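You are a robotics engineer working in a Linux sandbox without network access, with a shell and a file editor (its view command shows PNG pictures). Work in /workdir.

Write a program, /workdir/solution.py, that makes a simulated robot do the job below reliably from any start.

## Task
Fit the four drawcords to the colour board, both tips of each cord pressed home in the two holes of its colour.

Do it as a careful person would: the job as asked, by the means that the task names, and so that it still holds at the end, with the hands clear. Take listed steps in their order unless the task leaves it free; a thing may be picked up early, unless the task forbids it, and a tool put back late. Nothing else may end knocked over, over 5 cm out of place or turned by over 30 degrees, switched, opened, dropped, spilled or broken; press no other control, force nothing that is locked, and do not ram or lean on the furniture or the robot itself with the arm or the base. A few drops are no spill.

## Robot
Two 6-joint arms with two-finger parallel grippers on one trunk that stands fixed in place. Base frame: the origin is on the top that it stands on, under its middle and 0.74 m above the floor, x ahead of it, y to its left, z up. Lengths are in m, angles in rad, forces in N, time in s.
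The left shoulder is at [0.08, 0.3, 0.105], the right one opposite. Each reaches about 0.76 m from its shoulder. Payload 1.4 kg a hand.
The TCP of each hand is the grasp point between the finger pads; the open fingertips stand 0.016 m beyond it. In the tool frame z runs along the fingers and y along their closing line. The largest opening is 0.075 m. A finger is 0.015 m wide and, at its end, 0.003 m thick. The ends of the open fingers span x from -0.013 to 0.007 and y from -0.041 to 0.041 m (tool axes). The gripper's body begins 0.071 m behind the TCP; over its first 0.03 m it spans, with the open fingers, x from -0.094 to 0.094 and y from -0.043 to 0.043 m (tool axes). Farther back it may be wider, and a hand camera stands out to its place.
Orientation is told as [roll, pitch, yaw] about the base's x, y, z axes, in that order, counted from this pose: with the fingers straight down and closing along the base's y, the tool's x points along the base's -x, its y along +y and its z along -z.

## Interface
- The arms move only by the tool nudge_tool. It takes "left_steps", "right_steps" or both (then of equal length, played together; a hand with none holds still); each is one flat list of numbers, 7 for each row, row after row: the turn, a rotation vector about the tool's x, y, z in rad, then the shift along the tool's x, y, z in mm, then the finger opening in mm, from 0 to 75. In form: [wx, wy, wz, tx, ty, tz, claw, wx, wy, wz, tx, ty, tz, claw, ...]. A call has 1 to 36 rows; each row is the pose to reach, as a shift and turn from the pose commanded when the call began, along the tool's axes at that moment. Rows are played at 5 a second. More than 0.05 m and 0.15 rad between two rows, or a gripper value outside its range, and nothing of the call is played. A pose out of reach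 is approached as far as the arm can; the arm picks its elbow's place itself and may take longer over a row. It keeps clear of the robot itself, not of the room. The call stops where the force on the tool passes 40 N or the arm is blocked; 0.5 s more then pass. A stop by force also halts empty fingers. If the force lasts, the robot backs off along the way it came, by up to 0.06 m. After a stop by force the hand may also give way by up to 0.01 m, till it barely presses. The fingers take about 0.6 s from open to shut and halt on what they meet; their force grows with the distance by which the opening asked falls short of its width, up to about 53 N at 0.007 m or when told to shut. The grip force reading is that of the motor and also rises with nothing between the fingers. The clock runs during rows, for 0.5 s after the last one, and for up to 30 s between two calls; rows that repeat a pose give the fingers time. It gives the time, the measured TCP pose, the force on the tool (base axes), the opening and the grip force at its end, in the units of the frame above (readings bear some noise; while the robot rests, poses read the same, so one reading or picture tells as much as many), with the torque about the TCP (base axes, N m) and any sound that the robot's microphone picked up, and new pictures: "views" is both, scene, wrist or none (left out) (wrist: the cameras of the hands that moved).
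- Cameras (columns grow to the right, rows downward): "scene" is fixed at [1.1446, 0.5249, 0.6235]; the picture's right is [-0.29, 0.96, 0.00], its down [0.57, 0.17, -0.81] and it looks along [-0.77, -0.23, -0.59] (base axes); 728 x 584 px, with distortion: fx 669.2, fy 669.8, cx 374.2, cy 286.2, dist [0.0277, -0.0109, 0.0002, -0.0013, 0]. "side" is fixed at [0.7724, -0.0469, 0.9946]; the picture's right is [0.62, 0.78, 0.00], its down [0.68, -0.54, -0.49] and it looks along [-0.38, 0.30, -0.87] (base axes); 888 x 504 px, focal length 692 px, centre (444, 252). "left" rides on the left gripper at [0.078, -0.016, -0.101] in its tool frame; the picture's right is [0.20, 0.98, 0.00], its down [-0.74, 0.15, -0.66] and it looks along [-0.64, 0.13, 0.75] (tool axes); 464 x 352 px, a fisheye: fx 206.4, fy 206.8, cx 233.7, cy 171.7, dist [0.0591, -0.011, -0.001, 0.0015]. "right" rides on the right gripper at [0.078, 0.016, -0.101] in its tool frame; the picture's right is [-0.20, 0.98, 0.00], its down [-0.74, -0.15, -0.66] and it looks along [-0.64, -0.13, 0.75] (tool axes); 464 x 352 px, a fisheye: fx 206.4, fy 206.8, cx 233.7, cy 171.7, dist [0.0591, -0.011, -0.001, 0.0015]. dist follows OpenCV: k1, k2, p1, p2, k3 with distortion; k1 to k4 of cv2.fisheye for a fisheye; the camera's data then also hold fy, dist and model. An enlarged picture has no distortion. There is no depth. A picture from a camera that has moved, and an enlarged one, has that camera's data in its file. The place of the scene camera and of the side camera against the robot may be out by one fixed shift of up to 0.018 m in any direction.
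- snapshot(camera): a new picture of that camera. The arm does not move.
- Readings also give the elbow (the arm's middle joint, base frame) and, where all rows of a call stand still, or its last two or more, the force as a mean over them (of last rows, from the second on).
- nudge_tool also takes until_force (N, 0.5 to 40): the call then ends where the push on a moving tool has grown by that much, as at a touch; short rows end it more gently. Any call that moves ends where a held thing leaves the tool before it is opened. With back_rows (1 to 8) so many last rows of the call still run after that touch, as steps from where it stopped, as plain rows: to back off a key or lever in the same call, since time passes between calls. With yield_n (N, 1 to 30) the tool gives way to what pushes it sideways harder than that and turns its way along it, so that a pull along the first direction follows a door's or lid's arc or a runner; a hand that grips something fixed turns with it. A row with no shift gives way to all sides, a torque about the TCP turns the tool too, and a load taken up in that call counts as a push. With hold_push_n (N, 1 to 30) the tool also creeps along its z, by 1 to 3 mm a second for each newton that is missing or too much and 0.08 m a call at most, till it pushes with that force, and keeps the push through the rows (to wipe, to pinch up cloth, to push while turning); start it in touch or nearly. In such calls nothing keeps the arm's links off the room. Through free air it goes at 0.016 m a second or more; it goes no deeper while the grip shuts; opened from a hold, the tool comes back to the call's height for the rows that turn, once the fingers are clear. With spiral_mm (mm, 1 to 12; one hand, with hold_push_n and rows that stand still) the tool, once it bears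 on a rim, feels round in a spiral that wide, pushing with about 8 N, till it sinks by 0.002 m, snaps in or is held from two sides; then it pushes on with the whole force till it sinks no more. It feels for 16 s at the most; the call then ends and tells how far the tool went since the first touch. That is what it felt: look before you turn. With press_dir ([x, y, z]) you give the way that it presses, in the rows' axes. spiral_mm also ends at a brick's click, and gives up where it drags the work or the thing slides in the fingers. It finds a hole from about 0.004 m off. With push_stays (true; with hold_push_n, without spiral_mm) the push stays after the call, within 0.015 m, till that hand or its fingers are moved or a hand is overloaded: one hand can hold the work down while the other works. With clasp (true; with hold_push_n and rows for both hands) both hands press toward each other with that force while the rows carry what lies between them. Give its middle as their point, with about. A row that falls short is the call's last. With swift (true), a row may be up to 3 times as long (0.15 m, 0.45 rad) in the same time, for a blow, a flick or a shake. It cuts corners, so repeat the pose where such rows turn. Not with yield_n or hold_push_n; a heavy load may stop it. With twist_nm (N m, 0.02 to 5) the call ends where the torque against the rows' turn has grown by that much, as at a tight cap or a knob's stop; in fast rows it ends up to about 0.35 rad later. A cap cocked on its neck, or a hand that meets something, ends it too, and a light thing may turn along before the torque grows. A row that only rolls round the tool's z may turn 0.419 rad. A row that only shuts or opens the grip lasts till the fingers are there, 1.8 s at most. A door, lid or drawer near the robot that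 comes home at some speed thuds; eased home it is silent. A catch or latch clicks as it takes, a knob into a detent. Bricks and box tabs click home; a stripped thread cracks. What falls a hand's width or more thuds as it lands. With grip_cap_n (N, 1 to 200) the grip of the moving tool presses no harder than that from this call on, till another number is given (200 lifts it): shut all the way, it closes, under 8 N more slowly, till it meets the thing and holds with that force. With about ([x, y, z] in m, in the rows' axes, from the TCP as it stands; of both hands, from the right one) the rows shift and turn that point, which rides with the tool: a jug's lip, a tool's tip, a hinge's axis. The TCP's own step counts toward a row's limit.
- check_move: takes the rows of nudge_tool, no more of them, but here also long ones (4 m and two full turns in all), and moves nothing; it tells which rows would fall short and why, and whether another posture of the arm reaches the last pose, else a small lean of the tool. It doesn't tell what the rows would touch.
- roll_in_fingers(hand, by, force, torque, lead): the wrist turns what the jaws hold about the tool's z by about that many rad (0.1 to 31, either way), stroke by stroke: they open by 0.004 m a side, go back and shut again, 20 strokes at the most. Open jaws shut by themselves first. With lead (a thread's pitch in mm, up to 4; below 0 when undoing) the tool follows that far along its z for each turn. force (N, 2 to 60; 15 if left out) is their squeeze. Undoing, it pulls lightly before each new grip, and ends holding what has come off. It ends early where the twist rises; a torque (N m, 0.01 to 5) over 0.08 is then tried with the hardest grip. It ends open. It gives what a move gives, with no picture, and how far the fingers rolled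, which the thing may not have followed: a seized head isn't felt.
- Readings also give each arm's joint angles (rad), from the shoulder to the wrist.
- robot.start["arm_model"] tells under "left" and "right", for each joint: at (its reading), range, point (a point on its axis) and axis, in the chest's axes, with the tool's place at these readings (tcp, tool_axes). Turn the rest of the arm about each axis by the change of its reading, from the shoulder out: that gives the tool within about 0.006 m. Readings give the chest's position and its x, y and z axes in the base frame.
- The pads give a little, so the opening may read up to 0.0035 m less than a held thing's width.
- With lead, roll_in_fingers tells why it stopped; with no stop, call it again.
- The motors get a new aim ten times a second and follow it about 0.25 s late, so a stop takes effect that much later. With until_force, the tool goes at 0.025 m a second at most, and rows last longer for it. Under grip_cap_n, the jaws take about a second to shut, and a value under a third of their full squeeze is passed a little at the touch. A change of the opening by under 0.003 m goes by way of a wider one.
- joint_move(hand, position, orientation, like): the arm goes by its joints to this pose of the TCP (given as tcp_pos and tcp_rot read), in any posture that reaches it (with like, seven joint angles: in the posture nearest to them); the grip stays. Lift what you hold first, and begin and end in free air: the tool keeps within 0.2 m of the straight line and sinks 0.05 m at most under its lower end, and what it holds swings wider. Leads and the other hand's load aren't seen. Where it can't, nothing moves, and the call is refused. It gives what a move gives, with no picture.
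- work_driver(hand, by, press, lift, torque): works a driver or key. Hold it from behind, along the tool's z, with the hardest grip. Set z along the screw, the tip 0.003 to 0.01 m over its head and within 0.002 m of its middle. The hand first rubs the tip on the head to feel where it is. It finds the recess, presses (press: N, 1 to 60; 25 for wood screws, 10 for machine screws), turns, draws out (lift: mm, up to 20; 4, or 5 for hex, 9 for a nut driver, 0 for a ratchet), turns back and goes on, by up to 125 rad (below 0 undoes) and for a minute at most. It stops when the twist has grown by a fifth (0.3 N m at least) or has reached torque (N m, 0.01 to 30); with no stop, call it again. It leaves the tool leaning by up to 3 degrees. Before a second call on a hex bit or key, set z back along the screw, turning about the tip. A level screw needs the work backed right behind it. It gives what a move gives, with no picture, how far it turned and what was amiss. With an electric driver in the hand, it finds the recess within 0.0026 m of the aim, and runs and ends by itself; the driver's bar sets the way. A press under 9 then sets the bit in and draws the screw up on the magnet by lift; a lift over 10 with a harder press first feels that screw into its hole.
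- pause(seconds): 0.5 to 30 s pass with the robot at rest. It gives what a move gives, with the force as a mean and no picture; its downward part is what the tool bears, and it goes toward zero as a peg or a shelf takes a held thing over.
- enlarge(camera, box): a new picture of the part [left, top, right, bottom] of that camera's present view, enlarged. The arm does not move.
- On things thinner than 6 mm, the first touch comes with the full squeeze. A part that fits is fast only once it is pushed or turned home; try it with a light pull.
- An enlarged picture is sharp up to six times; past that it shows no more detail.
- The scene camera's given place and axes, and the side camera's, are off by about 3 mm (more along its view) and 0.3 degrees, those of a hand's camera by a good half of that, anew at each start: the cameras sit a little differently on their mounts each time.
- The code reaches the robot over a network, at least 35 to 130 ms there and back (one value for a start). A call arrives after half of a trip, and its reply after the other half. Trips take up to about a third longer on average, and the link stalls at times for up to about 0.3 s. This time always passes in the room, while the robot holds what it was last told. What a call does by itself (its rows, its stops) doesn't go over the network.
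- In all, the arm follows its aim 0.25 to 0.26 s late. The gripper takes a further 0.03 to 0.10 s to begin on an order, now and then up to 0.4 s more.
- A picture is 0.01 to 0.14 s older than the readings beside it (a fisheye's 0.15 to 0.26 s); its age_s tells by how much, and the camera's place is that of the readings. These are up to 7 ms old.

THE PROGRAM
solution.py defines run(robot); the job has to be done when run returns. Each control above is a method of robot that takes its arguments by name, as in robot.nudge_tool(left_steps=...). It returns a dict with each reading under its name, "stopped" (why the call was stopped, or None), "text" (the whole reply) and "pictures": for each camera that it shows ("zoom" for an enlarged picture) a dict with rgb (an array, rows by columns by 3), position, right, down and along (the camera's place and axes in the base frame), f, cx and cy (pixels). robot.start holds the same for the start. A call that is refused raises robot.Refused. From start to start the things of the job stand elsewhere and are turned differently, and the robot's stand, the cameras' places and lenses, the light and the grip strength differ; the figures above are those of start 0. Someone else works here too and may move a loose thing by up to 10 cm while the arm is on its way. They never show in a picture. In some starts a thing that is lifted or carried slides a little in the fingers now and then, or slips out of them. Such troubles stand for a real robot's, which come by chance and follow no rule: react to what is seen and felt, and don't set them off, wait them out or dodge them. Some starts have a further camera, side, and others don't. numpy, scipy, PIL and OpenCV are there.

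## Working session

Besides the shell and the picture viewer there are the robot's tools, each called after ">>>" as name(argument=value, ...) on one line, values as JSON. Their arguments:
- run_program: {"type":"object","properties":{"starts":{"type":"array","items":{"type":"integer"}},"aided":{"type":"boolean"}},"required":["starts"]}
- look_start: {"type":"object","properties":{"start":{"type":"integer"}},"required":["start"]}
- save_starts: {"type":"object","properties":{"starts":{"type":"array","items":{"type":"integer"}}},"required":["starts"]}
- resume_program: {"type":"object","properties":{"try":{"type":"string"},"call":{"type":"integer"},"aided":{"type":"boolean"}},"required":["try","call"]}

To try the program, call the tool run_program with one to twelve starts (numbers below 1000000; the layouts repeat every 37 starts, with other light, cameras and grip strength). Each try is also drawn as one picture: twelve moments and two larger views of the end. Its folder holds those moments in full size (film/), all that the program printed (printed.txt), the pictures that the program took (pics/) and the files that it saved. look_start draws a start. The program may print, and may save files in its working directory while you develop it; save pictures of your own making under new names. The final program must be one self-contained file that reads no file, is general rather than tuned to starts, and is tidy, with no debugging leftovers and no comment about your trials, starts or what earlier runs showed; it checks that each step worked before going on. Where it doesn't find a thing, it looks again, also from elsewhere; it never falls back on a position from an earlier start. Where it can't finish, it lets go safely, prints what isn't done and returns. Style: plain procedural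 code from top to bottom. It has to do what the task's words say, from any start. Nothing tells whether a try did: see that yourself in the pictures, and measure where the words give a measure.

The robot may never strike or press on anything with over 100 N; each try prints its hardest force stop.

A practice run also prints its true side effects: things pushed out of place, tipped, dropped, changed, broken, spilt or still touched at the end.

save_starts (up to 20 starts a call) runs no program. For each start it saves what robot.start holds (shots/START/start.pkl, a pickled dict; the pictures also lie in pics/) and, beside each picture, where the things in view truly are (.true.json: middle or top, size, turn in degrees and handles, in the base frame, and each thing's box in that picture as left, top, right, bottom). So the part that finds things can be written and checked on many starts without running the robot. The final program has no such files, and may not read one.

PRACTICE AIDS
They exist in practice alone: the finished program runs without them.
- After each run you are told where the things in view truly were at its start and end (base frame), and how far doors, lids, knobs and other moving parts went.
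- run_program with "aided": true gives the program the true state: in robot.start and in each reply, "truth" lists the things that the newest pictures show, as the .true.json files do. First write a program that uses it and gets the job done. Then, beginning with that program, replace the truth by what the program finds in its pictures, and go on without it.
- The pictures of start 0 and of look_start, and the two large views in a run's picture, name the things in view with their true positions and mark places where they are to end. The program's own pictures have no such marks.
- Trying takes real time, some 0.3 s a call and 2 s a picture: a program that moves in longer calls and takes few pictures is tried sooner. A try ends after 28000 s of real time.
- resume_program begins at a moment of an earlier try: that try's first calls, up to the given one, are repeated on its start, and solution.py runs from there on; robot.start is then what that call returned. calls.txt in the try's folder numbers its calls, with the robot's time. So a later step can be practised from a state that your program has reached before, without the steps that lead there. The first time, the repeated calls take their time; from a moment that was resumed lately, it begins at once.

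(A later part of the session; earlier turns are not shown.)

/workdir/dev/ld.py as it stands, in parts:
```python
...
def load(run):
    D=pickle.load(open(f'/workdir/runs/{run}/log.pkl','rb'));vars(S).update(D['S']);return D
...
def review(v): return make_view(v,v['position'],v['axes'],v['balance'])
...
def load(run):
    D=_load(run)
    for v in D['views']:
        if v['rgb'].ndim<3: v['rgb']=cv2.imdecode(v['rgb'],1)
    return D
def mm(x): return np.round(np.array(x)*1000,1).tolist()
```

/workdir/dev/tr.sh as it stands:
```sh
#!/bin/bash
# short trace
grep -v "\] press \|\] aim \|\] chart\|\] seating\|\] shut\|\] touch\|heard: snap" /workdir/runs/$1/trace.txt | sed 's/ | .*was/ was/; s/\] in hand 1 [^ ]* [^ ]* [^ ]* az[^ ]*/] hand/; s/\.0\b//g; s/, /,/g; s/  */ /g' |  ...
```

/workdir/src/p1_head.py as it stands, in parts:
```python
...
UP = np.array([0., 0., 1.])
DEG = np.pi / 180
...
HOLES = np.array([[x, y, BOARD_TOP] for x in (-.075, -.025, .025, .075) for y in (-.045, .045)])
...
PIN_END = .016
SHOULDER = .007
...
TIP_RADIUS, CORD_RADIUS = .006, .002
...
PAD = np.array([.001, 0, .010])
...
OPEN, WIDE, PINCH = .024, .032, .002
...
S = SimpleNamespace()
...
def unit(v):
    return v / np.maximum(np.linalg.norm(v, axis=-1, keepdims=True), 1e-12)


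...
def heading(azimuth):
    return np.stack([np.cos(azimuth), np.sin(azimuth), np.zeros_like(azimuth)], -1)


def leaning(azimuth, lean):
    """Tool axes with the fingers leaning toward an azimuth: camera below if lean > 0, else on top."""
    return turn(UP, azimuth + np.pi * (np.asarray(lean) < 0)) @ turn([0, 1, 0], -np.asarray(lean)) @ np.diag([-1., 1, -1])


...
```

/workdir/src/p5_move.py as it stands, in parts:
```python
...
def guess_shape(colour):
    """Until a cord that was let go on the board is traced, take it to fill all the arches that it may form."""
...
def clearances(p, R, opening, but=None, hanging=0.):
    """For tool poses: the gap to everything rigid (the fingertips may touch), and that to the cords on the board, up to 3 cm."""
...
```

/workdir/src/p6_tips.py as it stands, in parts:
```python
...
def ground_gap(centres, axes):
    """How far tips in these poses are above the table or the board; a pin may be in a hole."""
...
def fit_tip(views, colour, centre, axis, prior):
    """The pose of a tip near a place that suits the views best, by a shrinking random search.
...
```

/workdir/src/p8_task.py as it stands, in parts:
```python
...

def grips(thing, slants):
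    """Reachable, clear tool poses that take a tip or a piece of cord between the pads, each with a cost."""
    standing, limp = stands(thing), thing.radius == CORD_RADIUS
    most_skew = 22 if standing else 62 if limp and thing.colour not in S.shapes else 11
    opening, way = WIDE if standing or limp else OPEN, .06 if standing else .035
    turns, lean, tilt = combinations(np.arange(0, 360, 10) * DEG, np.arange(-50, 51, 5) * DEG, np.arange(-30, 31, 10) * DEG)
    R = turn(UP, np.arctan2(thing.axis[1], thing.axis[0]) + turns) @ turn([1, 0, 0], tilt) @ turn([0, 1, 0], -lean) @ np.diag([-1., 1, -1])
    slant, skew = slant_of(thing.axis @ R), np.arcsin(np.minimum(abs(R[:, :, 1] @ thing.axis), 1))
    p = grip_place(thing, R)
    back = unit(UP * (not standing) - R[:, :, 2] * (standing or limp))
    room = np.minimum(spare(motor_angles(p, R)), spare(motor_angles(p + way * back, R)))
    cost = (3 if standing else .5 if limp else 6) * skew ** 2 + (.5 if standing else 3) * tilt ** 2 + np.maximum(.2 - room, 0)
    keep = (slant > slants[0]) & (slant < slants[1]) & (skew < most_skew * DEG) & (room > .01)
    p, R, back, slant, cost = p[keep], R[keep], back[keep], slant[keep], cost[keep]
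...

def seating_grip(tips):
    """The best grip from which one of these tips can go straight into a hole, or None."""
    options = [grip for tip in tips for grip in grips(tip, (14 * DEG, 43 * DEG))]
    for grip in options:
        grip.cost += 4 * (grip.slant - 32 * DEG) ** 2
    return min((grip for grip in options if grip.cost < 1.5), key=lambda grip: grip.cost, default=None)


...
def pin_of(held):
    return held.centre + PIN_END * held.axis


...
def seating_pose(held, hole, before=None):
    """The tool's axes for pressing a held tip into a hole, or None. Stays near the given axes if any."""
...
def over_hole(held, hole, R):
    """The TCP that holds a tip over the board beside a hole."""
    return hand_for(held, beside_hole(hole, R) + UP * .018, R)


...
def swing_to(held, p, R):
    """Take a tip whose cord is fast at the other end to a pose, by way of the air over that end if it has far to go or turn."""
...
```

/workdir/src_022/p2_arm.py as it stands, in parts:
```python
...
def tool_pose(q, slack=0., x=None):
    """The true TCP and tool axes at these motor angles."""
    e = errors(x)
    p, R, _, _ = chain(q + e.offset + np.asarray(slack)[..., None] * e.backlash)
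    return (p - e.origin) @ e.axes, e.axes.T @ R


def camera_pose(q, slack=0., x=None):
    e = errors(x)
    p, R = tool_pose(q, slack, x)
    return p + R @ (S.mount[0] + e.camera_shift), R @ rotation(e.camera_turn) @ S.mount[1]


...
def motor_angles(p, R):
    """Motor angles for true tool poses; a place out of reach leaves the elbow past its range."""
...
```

```bash
cd /workdir; ls shots/6 shots/6/pics; python3 - <<'E'
import json,numpy as np,glob
t=json.load(open(glob.glob('shots/6/pics/*scene.true.json')[0]))
for x in (t if isinstance(t,list) else t['things'])[:30]: print(str(x)[:230])
E
cat dev/ld.py; cat dev/r4.py
```

```text
shots/6:
pics
start.pkl

shots/6/pics:
000_left.json
000_left.png
000_left.true.json
000_right.json
000_right.png
000_right.true.json
000_scene.json
000_scene.png
000_scene.true.json
000_side.json
000_side.png
000_side.true.json
{'name': 'green drawcord', 'centre': [0.581, 0.354, 0.003], 'corners': [[0.605, 0.301, 0.006], [0.597, 0.406, 0.002], [0.57, 0.406, 0.002], [0.569, 0.279, 0.006]], 'top_z': 0.006, 'box': [377, 400, 485, 441]}
{'name': 'green cord tip', 'centre': [0.576, 0.266, 0.006], 'size': [0.012, 0.012, 0.032], 'yaw': 31.0, 'tilt': 90, 'foot_top_z': [0.0, 0.012], 'box': [358, 416, 380, 435]}
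{'name': 'green cord tip', 'centre': [0.612, 0.288, 0.006], 'size': [0.012, 0.012, 0.032], 'yaw': 31.0, 'tilt': 90, 'foot_top_z': [0.0, 0.012], 'box': [382, 438, 404, 458]}
{'name': 'red drawcord', 'centre': [0.285, 0.193, 0.003], 'corners': [[0.318, 0.132, 0.006], [0.293, 0.244, 0.002], [0.259, 0.235, 0.002], [0.277, 0.124, 0.006]], 'top_z': 0.006, 'box': [228, 249, 315, 290]}
{'name': 'red cord tip', 'centre': [0.28, 0.109, 0.006], 'size': [0.012, 0.012, 0.032], 'yaw': 12.0, 'tilt': 90, 'foot_top_z': [0.0, 0.012], 'box': [207, 267, 230, 278]}
{'name': 'red cord tip', 'centre': [0.321, 0.118, 0.006], 'size': [0.012, 0.012, 0.032], 'yaw': 12.0, 'tilt': 90, 'foot_top_z': [0.0, 0.012], 'box': [215, 286, 238, 298]}
{'name': 'blue drawcord', 'centre': [0.665, 0.517, 0.003], 'corners': [[0.72, 0.476, 0.006], [0.647, 0.567, 0.002], [0.623, 0.551, 0.002], [0.686, 0.451, 0.006]], 'top_z': 0.006, 'box': [543, 416, 623, 499]}
{'name': 'blue cord tip', 'centre': [0.694, 0.439, 0.006], 'size': [0.012, 0.012, 0.032], 'yaw': 35.0, 'tilt': 90, 'foot_top_z': [0.0, 0.012], 'box': [527, 474, 547, 497]}
{'name': 'blue cord tip', 'centre': [0.729, 0.463, 0.006], 'size': [0.012, 0.012, 0.032], 'yaw': 35.0, 'tilt': 90, 'foot_top_z': [0.0, 0.012], 'box': [558, 497, 578, 520]}
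{'name': 'orange drawcord', 'centre': [0.411, 0.255, 0.03], 'corners': [[0.463, 0.221, 0.006], [0.404, 0.296, 0.055], [0.368, 0.274, 0.036], [0.427, 0.198, 0.006]], 'top_z': 0.055, 'box': [295, 281, 364, 359]}
{'name': 'orange cord tip', 'centre': [0.436, 0.185, 0.006], 'size': [0.012, 0.012, 0.032], 'yaw': 36.0, 'tilt': 92, 'foot_top_z': [0.0, 0.013], 'box': [276, 338, 297, 356]}
{'name': 'orange cord tip', 'centre': [0.471, 0.209, 0.006], 'size': [0.012, 0.012, 0.032], 'yaw': 34.0, 'tilt': 90, 'foot_top_z': [0.0, 0.012], 'box': [297, 356, 319, 374]}
{'name': 'mailer right front ear', 'centre': [0.107, -0.21, 0.002], 'handles': [[0.118, -0.193, 0.002]], 'moves': 'turns', 'axis': [0.71, -0.71, 0.0], 'pivot': [0.091, -0.229, 0.002], 'now': -0.0, 'shut_open': [90.0, 0.0], 'box': 
{'name': 'label', 'centre': [0.168, 0.023, 0.075], 'size': [0.06, 0.088, 0.0], 'yaw': 45.0, 'tilt': 0, 'foot_top_z': [0.074, 0.076], 'box': [106, 169, 180, 219]}
{'name': 'label feeder', 'centre': [0.141, 0.05, 0.038], 'size': [0.12, 0.118, 0.075], 'yaw': 45.0, 'tilt': 0, 'foot_top_z': [0.0, 0.075], 'box': [109, 145, 226, 249]}
{'name': 'mailer right inner wall', 'centre': [0.098, -0.1, 0.002], 'handles': [[0.113, -0.085, 0.002]], 'moves': 'turns', 'axis': [0.71, -0.71, 0.0], 'pivot': [0.078, -0.12, 0.002], 'now': 0.0, 'shut_open': [90.0, 0.0], 'box': [3
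import pickle,glob,time,sys,os
exec(''.join(open(f).read() for f in sorted(glob.glob('/workdir/src/p[1-8]*.py'))))
sys.path.insert(0,'/workdir/dev');from montage import montage
np.set_printoptions(precision=4,suppress=True,linewidth=200)
def load(run):
    D=pickle.load(open(f'/workdir/runs/{run}/log.pkl','rb'));vars(S).update(D['S']);return D
def toboard(c): return (np.array(c)-[.4375,.339,0])@turn(UP,np.pi/4)
def review(v): return make_view(v,v['position'],v['axes'],v['balance'])
def show(v,tips):
    im=v['rgb'].copy()
    for t in tips:
        mid=t.centre+BODY_MIDDLE*t.axis;s=unit(mid-v['position']);ac=unit(np.cross(s,t.axis));pl=np.stack([np.cross(ac,s),ac]);sl=int(round(np.arccos(abs(s@t.axis))/DEG))
        for u in project(v,mid+(INSIDE[sl]+OUTSIDE[sl])/2@pl): cv2.circle(im,tuple(np.rint(u).astype(int)),1,(255,255,0),-1)
        cv2.circle(im,tuple(np.rint(project(v,t.centre+PIN_END*t.axis)).astype(int)),2,(255,0,255),-1)
    return im
def err(t,T):
    g=min(T,key=lambda g:np.linalg.norm(toboard(g['centre'])-t.centre));a=heading(np.array((g['yaw']-135)*DEG))
    d=(t.centre-toboard(g['centre']))*1e3
    return f"[{d@a:.1f} {d@np.cross(UP,a):.1f} {d[2]:.1f} {np.arccos(min(1,t.axis@a))/DEG:.0f}° w{t.wrong.max():.2f} r{t.right.min():.2f}]"
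def crop(v,im,P,r=.022,n=260):
    u=project(v,P);h=r*v['f']/np.linalg.norm(P-v['position']);M=np.array([[n/2/h,0,n/2-u[0]*n/2/h],[0,n/2/h,n/2-u[1]*n/2/h]])
    return cv2.warpAffine(im,M,(n,n)),M
def panel(v,t,n=260,lab=False):
    im=v['rgb']
    if lab: im=np.array([[90,90,90],[0,200,0],[255,0,0],[0,0,255],[255,160,0]],np.uint8)[v['label']];im[v['pale']]=230
    im,M=crop(v,im,t.centre,n=n)
    mid=t.centre+BODY_MIDDLE*t.axis;s=unit(mid-v['position']);ac=unit(np.cross(s,t.axis));pl=np.stack([np.cross(ac,s),ac]);sl=int(round(np.arccos(abs(s@t.axis))/DEG))
    for O,c in((INSIDE,(255,255,0)),(OUTSIDE,(0,0,0))):
        for u in project(v,mid+O[sl]@pl): cv2.circle(im,tuple(np.rint(M@np.r_[u,1]).astype(int)),1,c,-1)
    cv2.circle(im,tuple(np.rint(M@np.r_[project(v,t.centre+PIN_END*t.axis),1]).astype(int)),3,(255,0,255),-1)
    return im[:,:,::-1].copy()
def grid(rows,out='/workdir/viz/m1.png'):
    W=max(sum(x.shape[1] for x in r) for r in rows)
    cv2.imwrite(out,np.vstack([np.hstack(r+[np.zeros((r[0].shape[0],W-sum(x.shape[1] for x in r),3),np.uint8)]) for r in rows]))
_load=load
def load(run):
    D=_load(run)
    for v in D['views']:
        if v['rgb'].ndim<3: v['rgb']=cv2.imdecode(v['rgb'],1)
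    return D
def mm(x): return np.round(np.array(x)*1000,1).tolist()
exec(open('/workdir/dev/ld.py').read())
run,n=sys.argv[1],int(sys.argv[2])
D=load(run)
L={l['n']:l for l in D['log']}
for k in range(n-7,n+3):
    if k in L:
        l=L[k];p,R=tool_pose(l['q']);print(l['n'],l['t'],mm(p),R[:,2].round(2),'cam',mm(camera_pose(l['q'])[0]),l['q'].round(2),l['F'],l['o'])
st=[s for s in D['states'] if 'shapes' in s and s['n']<n][-1]
S.shapes=dict(st['shapes']);S.seated=st['seated']
if len(sys.argv)>3: c=int(sys.argv[3]);S.seated=S.seated|{2*c,2*c+1};guess_shape(c)
for c,P in S.shapes.items(): print(c,len(P),mm(P.min(0)),mm(P.max(0)))
S.q=L[n]['q0'];S.opening=OPEN
def go(w,pace=1.,rest=2):
    w=[S.q]+list(w)
    for a,b in zip(w,w[1:]):
        print('leg')
        for q in np.linspace(a,b,4)[1:]:
            p,R=tool_pose(q);print(mm(p),R[:,2].round(2),'cam',mm(camera_pose(q)[0]),clearances(p[None],R[None],OPEN))
travel(L[n]['q'])
```

```bash
cd /workdir; python3 - <<'E'
import json,numpy as np,glob
for s in range(37):
    f=glob.glob(f'shots/{s}/pics/*.true.json')
    if not f: continue
    d={}
    for g in f:
        t=json.load(open(g))
        for x in (t if isinstance(t,list) else t['things']):
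            if x['name'].endswith('drawcord'): d[x['name'][0]]=x['top_z']
    print(s,{k:int(v*1000) for k,v in d.items() if v>.008},end='; ')
E
cat > dev/t1.py <<'E'
exec(open('/workdir/dev/ld.py').read())
import re
run=sys.argv[1];D=load(run)
lines=[l for l in open(f'/workdir/runs/{run}/trace.txt') if re.match(r'\[\d+ \d+s\] (again|examine) [12]',l)]
def resting2(centres, axes):
    gap = ground_gap(centres, axes)
    return .1 * np.log1p((gap / np.where(gap < 0, .001, .004)) ** 2) + .3 * np.maximum(axes[:, 2] - .3, 0)
for l in lines[:int(sys.argv[2])]:
    m=re.match(r'\[(\d+) \d+s\] (\w+) \d (\w)\[(-?\d+), (-?\d+), (-?\d+)\] az(-?\d+) tilt(\d+) p(\[.*?\]).*?/(\d+)',l)
    n=int(m[1]);V=[review(v) for v in D['views'] if v['n']==n and v['tag']==m[2]];c='grbo'.index(m[3])
    S.seated=[v for v in D['views'] if v['n']==n][0]['seated']
    P=np.array([int(m[i]) for i in (4,5,6)])/1000;az,ti=int(m[7])*DEG,int(m[8])*DEG;a=heading(np.array(az))*np.sin(ti)-UP*np.cos(ti)
    out=[]
    for pr in (lying_flat,resting,resting2,lambda c,a:0*c[:,0]):
        t=fit_tip(V,c,P,a,pr);out.append((round(np.arccos(-t.axis[2])/DEG),round(t.centre[2]*1000,1)))
    print(n,m[2],'true',m[10],'run',m[8],m[9],out)
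E
python3 dev/t1.py 023_start6 14; python3 dev/t1.py 023_start7 14
```

```text
0 {}; 1 {}; 2 {}; 3 {}; 5 {}; 6 {'o': 55}; 7 {}; 8 {}; 9 {}; 10 {}; 11 {}; 12 {}; 14 {}; 15 {}; 16 {}; 17 {}; 18 {}; 19 {}; 20 {}; 21 {}; 22 {}; 23 {}; 24 {}; 25 {}; 26 {}; 27 {'g': 45}; 28 {}; 29 {}; 30 {}; 31 {}; 32 {}; 33 {}; 34 {}; 35 {}; 36 {}; 40 examine true 90 run 90 [0.71 0.8 ] [(89, np.float64(6.0)), (88, np.float64(6.2)), (88, np.float64(6.2)), (87, np.float64(5.5))]
46 again true 90 run 91 [0.67 0.   0.81] [(92, np.float64(6.3)), (93, np.float64(6.4)), (93, np.float64(6.4)), (93, np.float64(6.2))]
71 examine true 107 run 99 [0.72 0.8 ] [(99, np.float64(7.7)), (101, np.float64(7.9)), (107, np.float64(8.4)), (107, np.float64(8.6))]
73 examine true 102 run 95 [0.68 0.79] [(95, np.float64(7.9)), (99, np.float64(7.9)), (105, np.float64(8.4)), (106, np.float64(8.7))]
78 again true 102 run 98 [0.69 0.07 0.84] [(99, np.float64(7.8)), (102, np.float64(8.1)), (105, np.float64(8.4)), (106, np.float64(8.5))]
102 examine true 107 run 100 [0.82 0.8 ] [(100, np.float64(8.0)), (102, np.float64(8.2)), (107, np.float64(8.5)), (107, np.float64(8.7))]
104 examine true 103 run 96 [0.76 0.81] [(96, np.float64(7.3)), (96, np.float64(7.5)), (101, np.float64(8.0)), (100, np.float64(8.0))]
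109 again true 103 run 98 [0.75 0.31 0.86] [(98, np.float64(7.6)), (101, np.float64(7.6)), (104, np.float64(7.8)), (104, np.float64(8.2))]
133 examine true 103 run 96 [0.75 0.81] [(96, np.float64(7.4)), (97, np.float64(7.6)), (106, np.float64(8.6)), (102, np.float64(8.3))]
135 examine true 106 run 99 [0.82 0.79] [(99, np.float64(7.7)), (101, np.float64(8.3)), (107, np.float64(8.4)), (106, np.float64(8.7))]
162 examine true 107 run 100 [0.83 0.8 ] [(100, np.float64(8.2)), (101, np.float64(8.4)), (106, np.float64(8.5)), (106, np.float64(9.1))]
164 examine true 103 run 96 [0.78 0.81] [(96, np.float64(7.1)), (96, np.float64(7.5)), (99, np.float64(7.6)), (100, np.float64(7.7))]
169 again true 103 run 97 [0.78 0.69 0.84] [(97, np.float64(7.3)), (98, np.float64(7.1)), (101, np.float64(7.7)), (101, np.float64(7.9))]
193 examine true 104 run 96 [0.74 0.81] [(97, np.float64(7.5)), (97, np.float64(7.7)), (104, np.float64(8.2)), (104, np.float64(8.4))]
35 again true 90 run 92 [0.68 0.79] [(91, np.float64(6.2)), (92, np.float64(6.3)), (91, np.float64(6.2)), (92, np.float64(6.2))]
78 again true 43 run 43 [0.66 0.53] [(43, np.float64(13.7)), (43, np.float64(13.9)), (43, np.float64(13.9)), (43, np.float64(14.5))]
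151 again true 90 run 89 [0.78 0.59] [(89, np.float64(6.1)), (88, np.float64(6.1)), (88, np.float64(6.1)), (87, np.float64(4.4))]
192 again true 33 run 33 [0.41 0.39] [(32, np.float64(14.9)), (31, np.float64(14.7)), (31, np.float64(14.7)), (33, np.float64(15.6))]
237 examine true 90 run 88 [0.72 0.92] [(89, np.float64(6.6)), (88, np.float64(6.6)), (88, np.float64(6.7)), (89, np.float64(7.0))]
241 again true 90 run 90 [0.71 0.7 ] [(91, np.float64(6.2)), (91, np.float64(6.2)), (92, np.float64(6.4)), (91, np.float64(6.0))]
298 again true 38 run 37 [0.4  0.75] [(38, np.float64(14.4)), (37, np.float64(14.2)), (37, np.float64(14.2)), (38, np.float64(15.0))]
344 again true 90 run 90 [0.75 0.68] [(90, np.float64(5.7)), (90, np.float64(5.8)), (90, np.float64(5.8)), (91, np.float64(4.1))]
386 again true 2 run 3 [0.79 0.31] [(7, np.float64(17.8)), (7, np.float64(17.8)), (7, np.float64(17.8)), (6, np.float64(19.2))]
```

```bash
cd /workdir; cat > dev/t2.py <<'E'
exec(open('/workdir/dev/ld.py').read())
D=load('023_start7')
for c in (3,2,1,0):
    S.seated={k for k in range(8) if k//2>c};S.shapes={}
    for k in range(c+1,4): guess_shape(k)
    for sl in (40,45,50,53,56,59,-50,-56,-62,-68):
        a=np.array([-np.sin(sl*DEG),0,np.cos(sl*DEG)]);al=np.interp(abs(sl),[34,39,55,70],[-.006,-.0085,-.0085,-.003])
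        held=SimpleNamespace(centre=PAD-al*a,axis=a)
        out=[]
        for hole in (2*c+1,2*c):
            P=seating_pose(held,hole)
            if not P: out.append('none');continue
            p=HOLES[hole]-UP*(PIN_END-SHOULDER)-P.R@pin_of(held)
            r,s=clearances(p[None],P.R[None],OPEN,c)
            out.append(f"az{np.arctan2(P.R[1,2],P.R[0,2])/DEG:.0f} lean{np.arccos(-P.R[2,2])/DEG:.0f} cost{P.cost:.2f} rigid{r[0]*1000:.1f} soft{s[0]*1000:.0f}")
        print(c,sl,out)
E
python3 dev/t2.py; dev/tr.sh 022_start27 110 2>/dev/null| grep -A14 "= green" | head -30; ls runs | grep start27
```

```text
3 40 ['az35 lean38 cost0.16 rigid5.5 soft30', 'az25 lean38 cost0.12 rigid5.5 soft30']
3 45 ['az-80 lean44 cost0.54 rigid7.1 soft30', 'az25 lean40 cost0.52 rigid2.6 soft30']
3 50 ['az-80 lean45 cost0.81 rigid6.2 soft30', 'az40 lean45 cost1.19 rigid-2.3 soft30']
3 53 ['none', 'none']
3 56 ['none', 'none']
3 59 ['none', 'none']
3 -50 ['az0 lean50 cost0.00 rigid13.9 soft30', 'az0 lean50 cost0.00 rigid13.9 soft30']
3 -56 ['az-20 lean54 cost0.15 rigid5.5 soft30', 'az15 lean56 cost0.02 rigid13.0 soft30']
3 -62 ['az-55 lean60 cost0.32 rigid5.3 soft30', 'az15 lean60 cost0.09 rigid5.3 soft30']
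3 -68 ['none', 'none']
2 40 ['az30 lean38 cost0.14 rigid5.5 soft30', 'az20 lean38 cost0.10 rigid5.5 soft30']
2 45 ['az-85 lean45 cost0.47 rigid6.3 soft23', 'az20 lean40 cost0.50 rigid2.6 soft30']
2 50 ['az-80 lean47 cost0.67 rigid5.3 soft23', 'az40 lean45 cost1.21 rigid-2.3 soft27']
2 53 ['none', 'none']
2 56 ['none', 'none']
2 59 ['none', 'none']
2 -50 ['az5 lean50 cost0.00 rigid14.0 soft19', 'az0 lean50 cost0.00 rigid14.0 soft19']
2 -56 ['az10 lean54 cost0.14 rigid3.4 soft21', 'az15 lean56 cost0.02 rigid13.0 soft30']
2 -62 ['az-75 lean60 cost0.41 rigid5.3 soft18', 'az15 lean60 cost0.09 rigid5.3 soft30']
2 -68 ['none', 'none']
1 40 ['az20 lean40 cost0.04 rigid5.7 soft30', 'az15 lean40 cost0.02 rigid8.5 soft30']
1 45 ['az20 lean42 cost0.34 rigid2.5 soft30', 'az15 lean44 cost0.09 rigid4.0 soft30']
1 50 ['az-85 lean50 cost0.49 rigid3.8 soft23', 'az15 lean45 cost0.55 rigid2.0 soft30']
1 53 ['az-85 lean51 cost0.64 rigid3.1 soft23', 'az20 lean48 cost0.94 rigid-1.8 soft30']
1 56 ['az-85 lean51 cost0.91 rigid2.9 soft23', 'none']
1 59 ['az-85 lean54 cost1.41 rigid-2.0 soft26', 'none']
1 -50 ['az10 lean50 cost0.02 rigid14.1 soft16', 'az0 lean50 cost0.00 rigid14.1 soft19']
1 -56 ['az15 lean56 cost0.03 rigid13.0 soft23', 'az0 lean56 cost0.00 rigid13.0 soft30']
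1 -62 ['az20 lean60 cost0.10 rigid5.3 soft28', 'az0 lean60 cost0.07 rigid5.3 soft30']
1 -68 ['none', 'none']
0 40 ['az20 lean40 cost0.04 rigid8.9 soft30', 'az5 lean40 cost0.00 rigid8.9 soft30']
0 45 ['az20 lean45 cost0.04 rigid6.3 soft30', 'az5 lean45 cost0.00 rigid6.3 soft30']
0 50 ['az20 lean50 cost0.06 rigid3.8 soft30', 'az5 lean50 cost0.02 rigid3.8 soft30']
0 53 ['az20 lean51 cost0.20 rigid3.1 soft30', 'az5 lean51 cost0.16 rigid3.1 soft30']
0 56 ['az20 lean51 cost0.48 rigid2.9 soft30', 'az5 lean51 cost0.44 rigid2.9 soft30']
0 59 ['az20 lean54 cost0.97 rigid-2.0 soft30', 'az5 lean54 cost0.93 rigid-2.0 soft30']
0 -50 ['az15 lean50 cost0.04 rigid14.1 soft13', 'az0 lean50 cost0.00 rigid14.1 soft19']
0 -56 ['az20 lean56 cost0.04 rigid13.0 soft21', 'az0 lean56 cost0.00 rigid13.0 soft30']
0 -62 ['az20 lean60 cost0.12 rigid5.3 soft28', 'az0 lean60 cost0.07 rigid5.3 soft30']
0 -68 ['none', 'none']
012_start27
```

```bash
cd /workdir; cat > dev/t2.py <<'E'
exec(open('/workdir/dev/ld.py').read())
D=load('023_start6');S.shapes={};S.seated=set();S.failed=[]
sl=54;a=np.array([-np.sin(sl*DEG),0,np.cos(sl*DEG)]);held=SimpleNamespace(centre=PAD+.0085*a,axis=a)
for hole in (7,6):
  for az in range(-120,130,15):
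    R=leaning(np.array([az*DEG]),np.array([-51*DEG]));p=HOLES[hole]-UP*(PIN_END-SHOULDER)-R@pin_of(held)
    q=motor_angles(p,R)[0];m=np.minimum(q-S.range[:,0],S.range[:,1]-q)
    print(hole,az,m.argmin(),m.min().round(2),mm(clearances(p,R,OPEN)[0]),end=' | ')
  print()
src=open('/workdir/src/p8_task.py').read()
i=src.index('def grips(');j=src.index('def seating_grip')
exec(src[i:j].replace('np.arange(-50, 51, 5)','np.arange(-50, 66, 2.5)'))
S.lying=[np.zeros((0,3))+9]*4;S.lying=[np.full((1,3),9.)]*4
for ti in (90,103,107):
  for az in (14,-15,45):
    t=SimpleNamespace(colour=3,radius=TIP_RADIUS,centre=np.array([.101,.155,.006 if ti==90 else .0085]),axis=heading(np.array(az*DEG))*np.sin(ti*DEG)-UP*np.cos(ti*DEG))
    G=grips(t,(14*DEG,58*DEG));G.sort(key=lambda g:g.slant)
    best=[];c=9
    for g in G:
        if g.cost<c-.02: c=g.cost;best.append((round(g.slant/DEG),round(float(g.cost),2),round(np.arcsin(g.R[2,1])/DEG)))
    print(ti,az,best)
E
python3 dev/t2.py
```

```text
7 -120 3 -0.1 [3.3] | 7 -105 0 0.05 [-13.0] | 7 -90 0 0.04 [-25.5] | 7 -75 5 -0.11 [-13.0] | 7 -60 5 -0.49 [0.6] | 7 -45 5 -0.8 [-5.5] | 7 -30 5 -1.07 [-17.2] | 7 -15 5 -0.86 [-17.2] | 7 0 5 -0.56 [-17.2] | 7 15 5 -0.21 [-17.2] | 7 30 5 0.2 [-17.2] | 7 45 4 0.41 [-17.2] | 7 60 3 0.03 [-17.2] | 7 75 3 -0.58 [-17.2] | 7 90 2 -0.7 [-17.2] | 7 105 2 -0.97 [-17.2] | 7 120 2 -1.18 [-17.2] | 
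6 -120 3 0.04 [-17.2] | 6 -105 0 0.25 [-17.2] | 6 -90 5 -0.03 [-17.2] | 6 -75 5 -0.4 [-17.2] | 6 -60 5 -0.72 [-17.2] | 6 -45 5 -0.98 [-17.2] | 6 -30 5 -0.97 [-17.2] | 6 -15 5 -0.7 [-17.2] | 6 0 5 -0.39 [-17.2] | 6 15 5 -0.01 [-17.2] | 6 30 5 0.41 [-17.2] | 6 45 3 0.04 [-5.5] | 6 60 2 -0.59 [-25.5] | 6 75 2 -0.97 [-50.7] | 6 90 2 -1.3 [-38.2] | 6 105 2 -1.57 [-25.5] | 6 120 2 -1.75 [-13.0] | 
90 14 [(40, 0.01, 0)]
90 -15 [(40, 0.22, 0), (40, 0.05, 0)]
90 45 [(50, 0.0, 0)]
103 14 [(53, 0.01, 0)]
103 -15 [(53, 0.05, 0)]
103 45 []
107 14 [(57, 0.01, 0)]
107 -15 [(57, 0.05, 0)]
107 45 []
```

```bash
cd /workdir; python3 - <<'E'
import re,glob,collections
C=collections.Counter()
for f in sorted(glob.glob('runs/023_*/trace.txt')):
    for l in open(f):
        m=re.match(r'\[(\d+) \d+s\] check (\d) ([\d.]+) 1 \w\[(-?\d+), (-?\d+), (-?\d+)\].*e\[(-?\d+), (-?\d+), (-?\d+)\]/(\d+)',l)
        if m: C[(int(m[6])-int(m[9]),int(m[6]))]+=1
for k in sorted(C): print('true',k[0],'seen',k[1],C[k])
E
grep -n "pop" runs/023_*/trace.txt | cut -c1-170; grep "check 7\|check 5\|check 3\|check 1" runs/023_start0/trace.txt | cut -c1-120 | tail -12
```

```text
true 12 seen 28 1
true 12 seen 29 1
true 29 seen 28 3
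true 29 seen 29 83
true 29 seen 30 37
true 30 seen 29 10
true 30 seen 30 4
true 30 seen 31 3
true 31 seen 30 1
true 31 seen 31 7
true 32 seen 32 1
runs/023_start0/trace.txt:53:   ! 177 295.7 None ['heard: pop, thud']
runs/023_start3/trace.txt:86:   ! 324 490.3 None ['heard: pop']
runs/023_start5/trace.txt:93:   ! 298 462.4 None ['heard: pop']
runs/023_start8/trace.txt:155:   ! 513 702.4 None ['heard: pop']
runs/023_start8/trace.txt:185:   ! 621 844.4 None ['heard: pop']
runs/023_start9/trace.txt:80:   ! 250 419.6 None ['heard: pop']
runs/023_start9/trace.txt:102:   ! 304 477.9 None ['heard: pop']
[226 362s] check 7 0.00 1 o[69, 42, 29] az69 tilt1 p[ 0.1   0.2   0.28 -0.56] b0.66 e[12, -57, 17]/47 
[351 586s] check 5 1.00 1 b[26, 45, 29] az-97 tilt0 p[0.47 0.37 0.39 0.59] b0.02 e[-1, -2, 0]/2 
[351 586s] check 7 1.00 1 o[75, 45, 29] az70 tilt1 p[0.58 0.36 0.28 0.63] b0.01 e[-1, -2, 0]/2 
[403 670s] check 5 1.00 1 b[25, 45, 29] az-92 tilt0 p[0.54 0.49 0.39 0.6 ] b0.02 e[-1, -2, 0]/2 
[403 670s] check 7 1.00 1 o[75, 45, 30] az91 tilt1 p[0.56 0.4  0.44 0.64] b0.01 e[-1, -2, 1]/2 
[487 806s] check 3 1.00 1 r[-25, 45, 29] az132 tilt1 p[0.5  0.44 0.4  0.5 ] b0.01 e[-1, -2, 0]/1 
[487 806s] check 5 1.00 1 b[25, 45, 29] az169 tilt1 p[0.53 0.52 0.38 0.59] b0.02 e[-1, -2, 0]/2 
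[487 806s] check 7 1.00 1 o[75, 45, 30] az61 tilt1 p[0.58 0.5  0.44 0.63] b0.01 e[-1, -2, 1]/2 
[622 1024s] check 1 1.00 1 g[-74, 45, 29] az-54 tilt0 p[0.36 0.38 0.48 0.44] b0.02 e[0, -2, 0]/2 
[622 1024s] check 3 1.00 1 r[-25, 45, 29] az-165 tilt1 p[0.47 0.41 0.48 0.51] b0.01 e[-1, -2, 0]/1 
[622 1024s] check 5 1.00 1 b[25, 45, 29] az-176 tilt1 p[0.46 0.32 0.5  0.6 ] b0.02 e[-1, -2, 0]/2 
[622 1024s] check 7 1.00 1 o[75, 45, 29] az168 tilt0 p[0.59 0.27 0.56 0.63] b0.01 e[-1, -2, 0]/2 
```

```bash
cd /workdir; grep -B7 -A3 "pop" runs/023_start3/trace.txt | cut -c1-170 | head -30; ls runs/023_start3; tail -30 runs/023_start3/printed.txt | cut -c1-200
```

```text
[296 434s] shut [2.0, 0.3, 1.1] F [-1.2, -0.7, -0.2] open 0.0028
[314 465s] shapes {2: (91, [27, 46, 5], [90, 260, 90])}
[314 465s] second 1 b[85, 253, 8] az83 tilt73 p[0.88 0.92 0.   0.79 0.81] b0.04 e[-1, -3, 0]/74 
[314 465s] take 0.006 slant 28 cost 0.55 [-0.04  0.72 -0.7 ] [85.2, 240.9, 17.2]
[320 479s] again 1 b[84, 254, 8] az86 tilt74 p[0.84 0.   0.7 ] b0.02 e[-2, -2, 0]/74 
[322 482s] down [-0.8, -0.5, 0.0] F [0.4, -0.2, 1.6] open 0.0245
[323 484s] shut [-0.9, -0.5, -0.7] F [-0.2, 0.0, 2.0] open 0.0115
   ! 324 490.3 None ['heard: pop']
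[329 506s] touch 2.7 [-2.8, -1.7, 9.8]
[334 508s] in hand 1 b[16, -32, 42] az-178 tilt4 p[0.55 0.49 0.33] b0.06 e[-1, -2, 1]/2 | was [-2.3, 0.0, 14.1] 28 now [-1.1, 0.6, 14.8] 32 -0 
[334 508s] seating 4 [ 0.5   0.18 -0.85] 0.05
calls.txt
film
film.png
fits0.jpg
fits1.jpg
fits2.jpg
log.pkl
pics
printed.txt
shots0.jpg
shots1.jpg
solution.py
trace.txt
Done: all four cords are fitted.
calls 694 pictures 360 cpu 147 side [0, 1, 2, 3, 4, 5, 6, 7]
```

```bash
cd /workdir; cat > dev/t3.py <<'E'
exec(open('/workdir/dev/ld.py').read())
D=load('023_start3');L={l['n']:l for l in D['log']}
for k in range(323,328): l=L[k];p,R=tool_pose(l['q']);print(k,l['t'],mm(p),R[:,2].round(2),l['q'].round(2),l['F'])
st=[s for s in D['states'] if 'shapes' in s and s['n']<324][-1];S.shapes=dict(st['shapes']);S.seated=st['seated']
S.q=L[324]['q0'];S.error=np.zeros(3)
a=np.array([-np.sin(30*DEG),0,np.cos(30*DEG)]);held=SimpleNamespace(colour=2,centre=np.array([-.002,0,.0145]),axis=a)
def go(w,pace=1.,rest=2):
    print('leg')
    for q in w:
        p,R=tool_pose(q);rear=p+R@(held.centre-.016*a);d=HOLES[5]+UP*.023-rear
        print(mm(rear),(R@a).round(2),round(np.linalg.norm(d)*1000),'turn at held',round(np.arccos(unit(d)@-(R@a))/DEG),'at fast',round(np.arccos(-unit(d)[2])/DEG),'cam',mm(camera_pose(q)[0]))
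    S.q=w[-1]
P=seating_pose(held,4);swing_to(held,over_hole(held,4,P.R),P.R)
E
python3 dev/t3.py
```

```text
323 484.0 [82.9, 241.4, 17.4] [-0.04  0.71 -0.7 ] [-0.6   0.63  1.5   1.23  2.31  1.7 ] [-0.2, 0.0, 2.0]
324 490.3 [24.9, 54.9, 182.2] [ 0.71 -0.05 -0.7 ] [-0.17 -0.13  1.85  0.68  1.93  0.55] [-1.3, 1.0, -1.6]
325 496.9 [24.8, 53.3, 182.9] [ 0.64 -0.12 -0.75] [-0.   -0.13  1.94  0.68  1.92 -1.2 ] [3.6, -0.7, 1.9]
326 501.5 [10.8, -36.4, 70.7] [ 0.44  0.17 -0.88] [ 0.22  0.37  1.76  0.87  2.02 -1.78] [-4.0, 1.6, -1.0]
327 502.4 [12.6, -35.1, 70.9] [ 0.45  0.16 -0.88] [ 0.21  0.37  1.76  0.86  2.02 -1.77] [-2.2, -0.9, 0.1]
leg
[80.9, 234.8, 41.5] [ 0.15  0.94 -0.31] 198 turn at held 19 at fast 91 cam [76.1, 112.6, 68.9]
[79.0, 229.1, 67.6] [ 0.24  0.9  -0.35] 193 turn at held 27 at fast 83 cam [62.7, 109.4, 100.7]
[75.9, 219.8, 90.9] [ 0.35  0.86 -0.38] 188 turn at held 37 at fast 76 cam [45.9, 103.9, 127.9]
[71.5, 207.0, 111.4] [ 0.46  0.8  -0.39] 181 turn at held 46 at fast 68 cam [26.3, 96.8, 150.5]
[65.9, 190.5, 129.2] [ 0.58  0.72 -0.38] 173 turn at held 56 at fast 61 cam [4.7, 88.5, 168.5]
[59.1, 170.5, 144.2] [ 0.7   0.62 -0.37] 164 turn at held 67 at fast 53 cam [-18.1, 79.5, 182.2]
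[51.3, 146.9, 156.6] [ 0.8   0.49 -0.35] 153 turn at held 78 at fast 43 cam [-41.3, 70.1, 191.9]
[42.3, 119.8, 166.2] [ 0.88  0.34 -0.32] 143 turn at held 89 at fast 32 cam [-63.5, 60.6, 198.0]
[32.2, 89.0, 173.1] [ 0.94  0.17 -0.29] 136 turn at held 100 at fast 19 cam [-83.8, 50.6, 200.9]
[21.2, 54.7, 177.3] [ 0.97 -0.01 -0.26] 133 turn at held 107 at fast 4 cam [-100.9, 39.4, 201.1]
leg
[21.5, 56.9, 177.4] [ 0.94 -0.22 -0.27] 133 turn at held 108 at fast 5 cam [-101.1, 70.8, 199.1]
[22.4, 58.8, 178.1] [ 0.85 -0.4  -0.34] 134 turn at held 113 at fast 6 cam [-92.5, 101.1, 204.9]
[23.8, 60.2, 179.2] [ 0.72 -0.53 -0.44] 135 turn at held 120 at fast 6 cam [-76.1, 125.4, 217.8]
[25.4, 60.9, 180.6] [ 0.57 -0.59 -0.57] 137 turn at held 129 at fast 7 cam [-54.4, 140.2, 235.7]
[27.1, 60.7, 182.1] [ 0.42 -0.57 -0.7 ] 138 turn at held 139 at fast 7 cam [-31.0, 143.7, 255.8]
leg
[24.8, 43.0, 175.9] [ 0.36 -0.55 -0.75] 131 turn at held 138 at fast 1 cam [-25.3, 124.9, 256.5]
[22.7, 27.1, 168.7] [ 0.31 -0.52 -0.8 ] 125 turn at held 136 at fast 8 cam [-19.8, 106.4, 255.9]
[20.9, 13.0, 160.4] [ 0.26 -0.48 -0.84] 120 turn at held 133 at fast 16 cam [-14.5, 88.4, 254.1]
[19.4, 0.8, 151.1] [ 0.21 -0.43 -0.88] 115 turn at held 131 at fast 23 cam [-9.5, 70.9, 250.8]
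[18.1, -9.7, 140.6] [ 0.17 -0.37 -0.91] 110 turn at held 128 at fast 30 cam [-4.6, 54.1, 246.0]
[17.1, -18.4, 129.1] [ 0.13 -0.31 -0.94] 106 turn at held 125 at fast 37 cam [0.1, 38.1, 239.7]
[16.3, -25.3, 116.5] [ 0.1  -0.24 -0.97] 101 turn at held 122 at fast 45 cam [4.8, 22.9, 231.6]
[15.8, -30.3, 102.8] [ 0.06 -0.16 -0.98] 95 turn at held 118 at fast 53 cam [9.5, 8.8, 221.7]
[15.6, -33.5, 87.9] [ 0.03 -0.08 -1.  ] 90 turn at held 114 at fast 62 cam [14.3, -4.4, 209.8]
[15.6, -34.9, 72.0] [ 0.  0. -1.] 85 turn at held 109 at fast 71 cam [19.3, -16.3, 195.9]
```

View /workdir/runs/023_start3/shots0.jpg

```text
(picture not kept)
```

```bash
cd /workdir; python3 - <<'E'
import re,glob,collections
for f in sorted(glob.glob('runs/023_*/trace.txt')):
    H=collections.defaultdict(list)
    for l in open(f):
        m=re.match(r'\[(\d+) \d+s\] check (\d) ([\d.]+) 1 \w\[(-?\d+), (-?\d+), (-?\d+)\].*e\[(-?\d+), (-?\d+), (-?\d+)\]/(\d+)',l)
        if m: H[int(m[2])].append((int(m[1]),int(m[6])-int(m[9]),int(m[6]),int(m[10])))
    for k,v in H.items():
        if any(x[1]>30 or x[2]>30 for x in v): print(f,k,v)
E
awk '/seating 6/,/check 7/' runs/023_start1/trace.txt | cut -c1-150 | head -20
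```

```text
runs/023_start0/trace.txt 6 [(155, 29, 30, 1), (226, 30, 30, 3), (351, 31, 31, 1), (403, 31, 31, 1), (487, 31, 31, 1), (622, 31, 31, 1)]
runs/023_start1/trace.txt 7 [(169, 31, 31, 1), (278, 31, 31, 1), (390, 31, 31, 1), (569, 31, 30, 1)]
runs/023_start9/trace.txt 4 [(259, 32, 32, 1), (659, 29, 29, 3)]
runs/023_start9/trace.txt 2 [(487, 30, 31, 4), (599, 30, 31, 3), (659, 30, 31, 3)]
[147 234s] seating 6 [ 0.51  0.29 -0.81] 0.08
[154 243s] aim [-0.7, -1.0, 3.1] F [-0.8, 0.5, 0.5]
[155 245s] press 5 [-1.1, -2.0, -5.6] F [0.0, -0.6, 7.8]
   ! 156 247.6 None ['heard: snap']
[156 248s] press 12 [-2.1, -1.6, -12.9] F [-0.2, -0.7, 13.3]
[159 253s] seated [6, 7]
[169 262s] shapes {3: (41, [76, -46, 13], [138, 62, 117])}
[169 262s] check 6 1.00 1 o[75, -45, 29] az68 tilt0 p[0.49 0.62 0.61 0.48] b0.02 e[-1, -2, 0]/1 
[169 262s] check 7 1.00 1 o[75, 45, 31] az-164 tilt1 p[0.59 0.64 0.4  0.59] b0.02 e[-1, -2, 0]/1 
```

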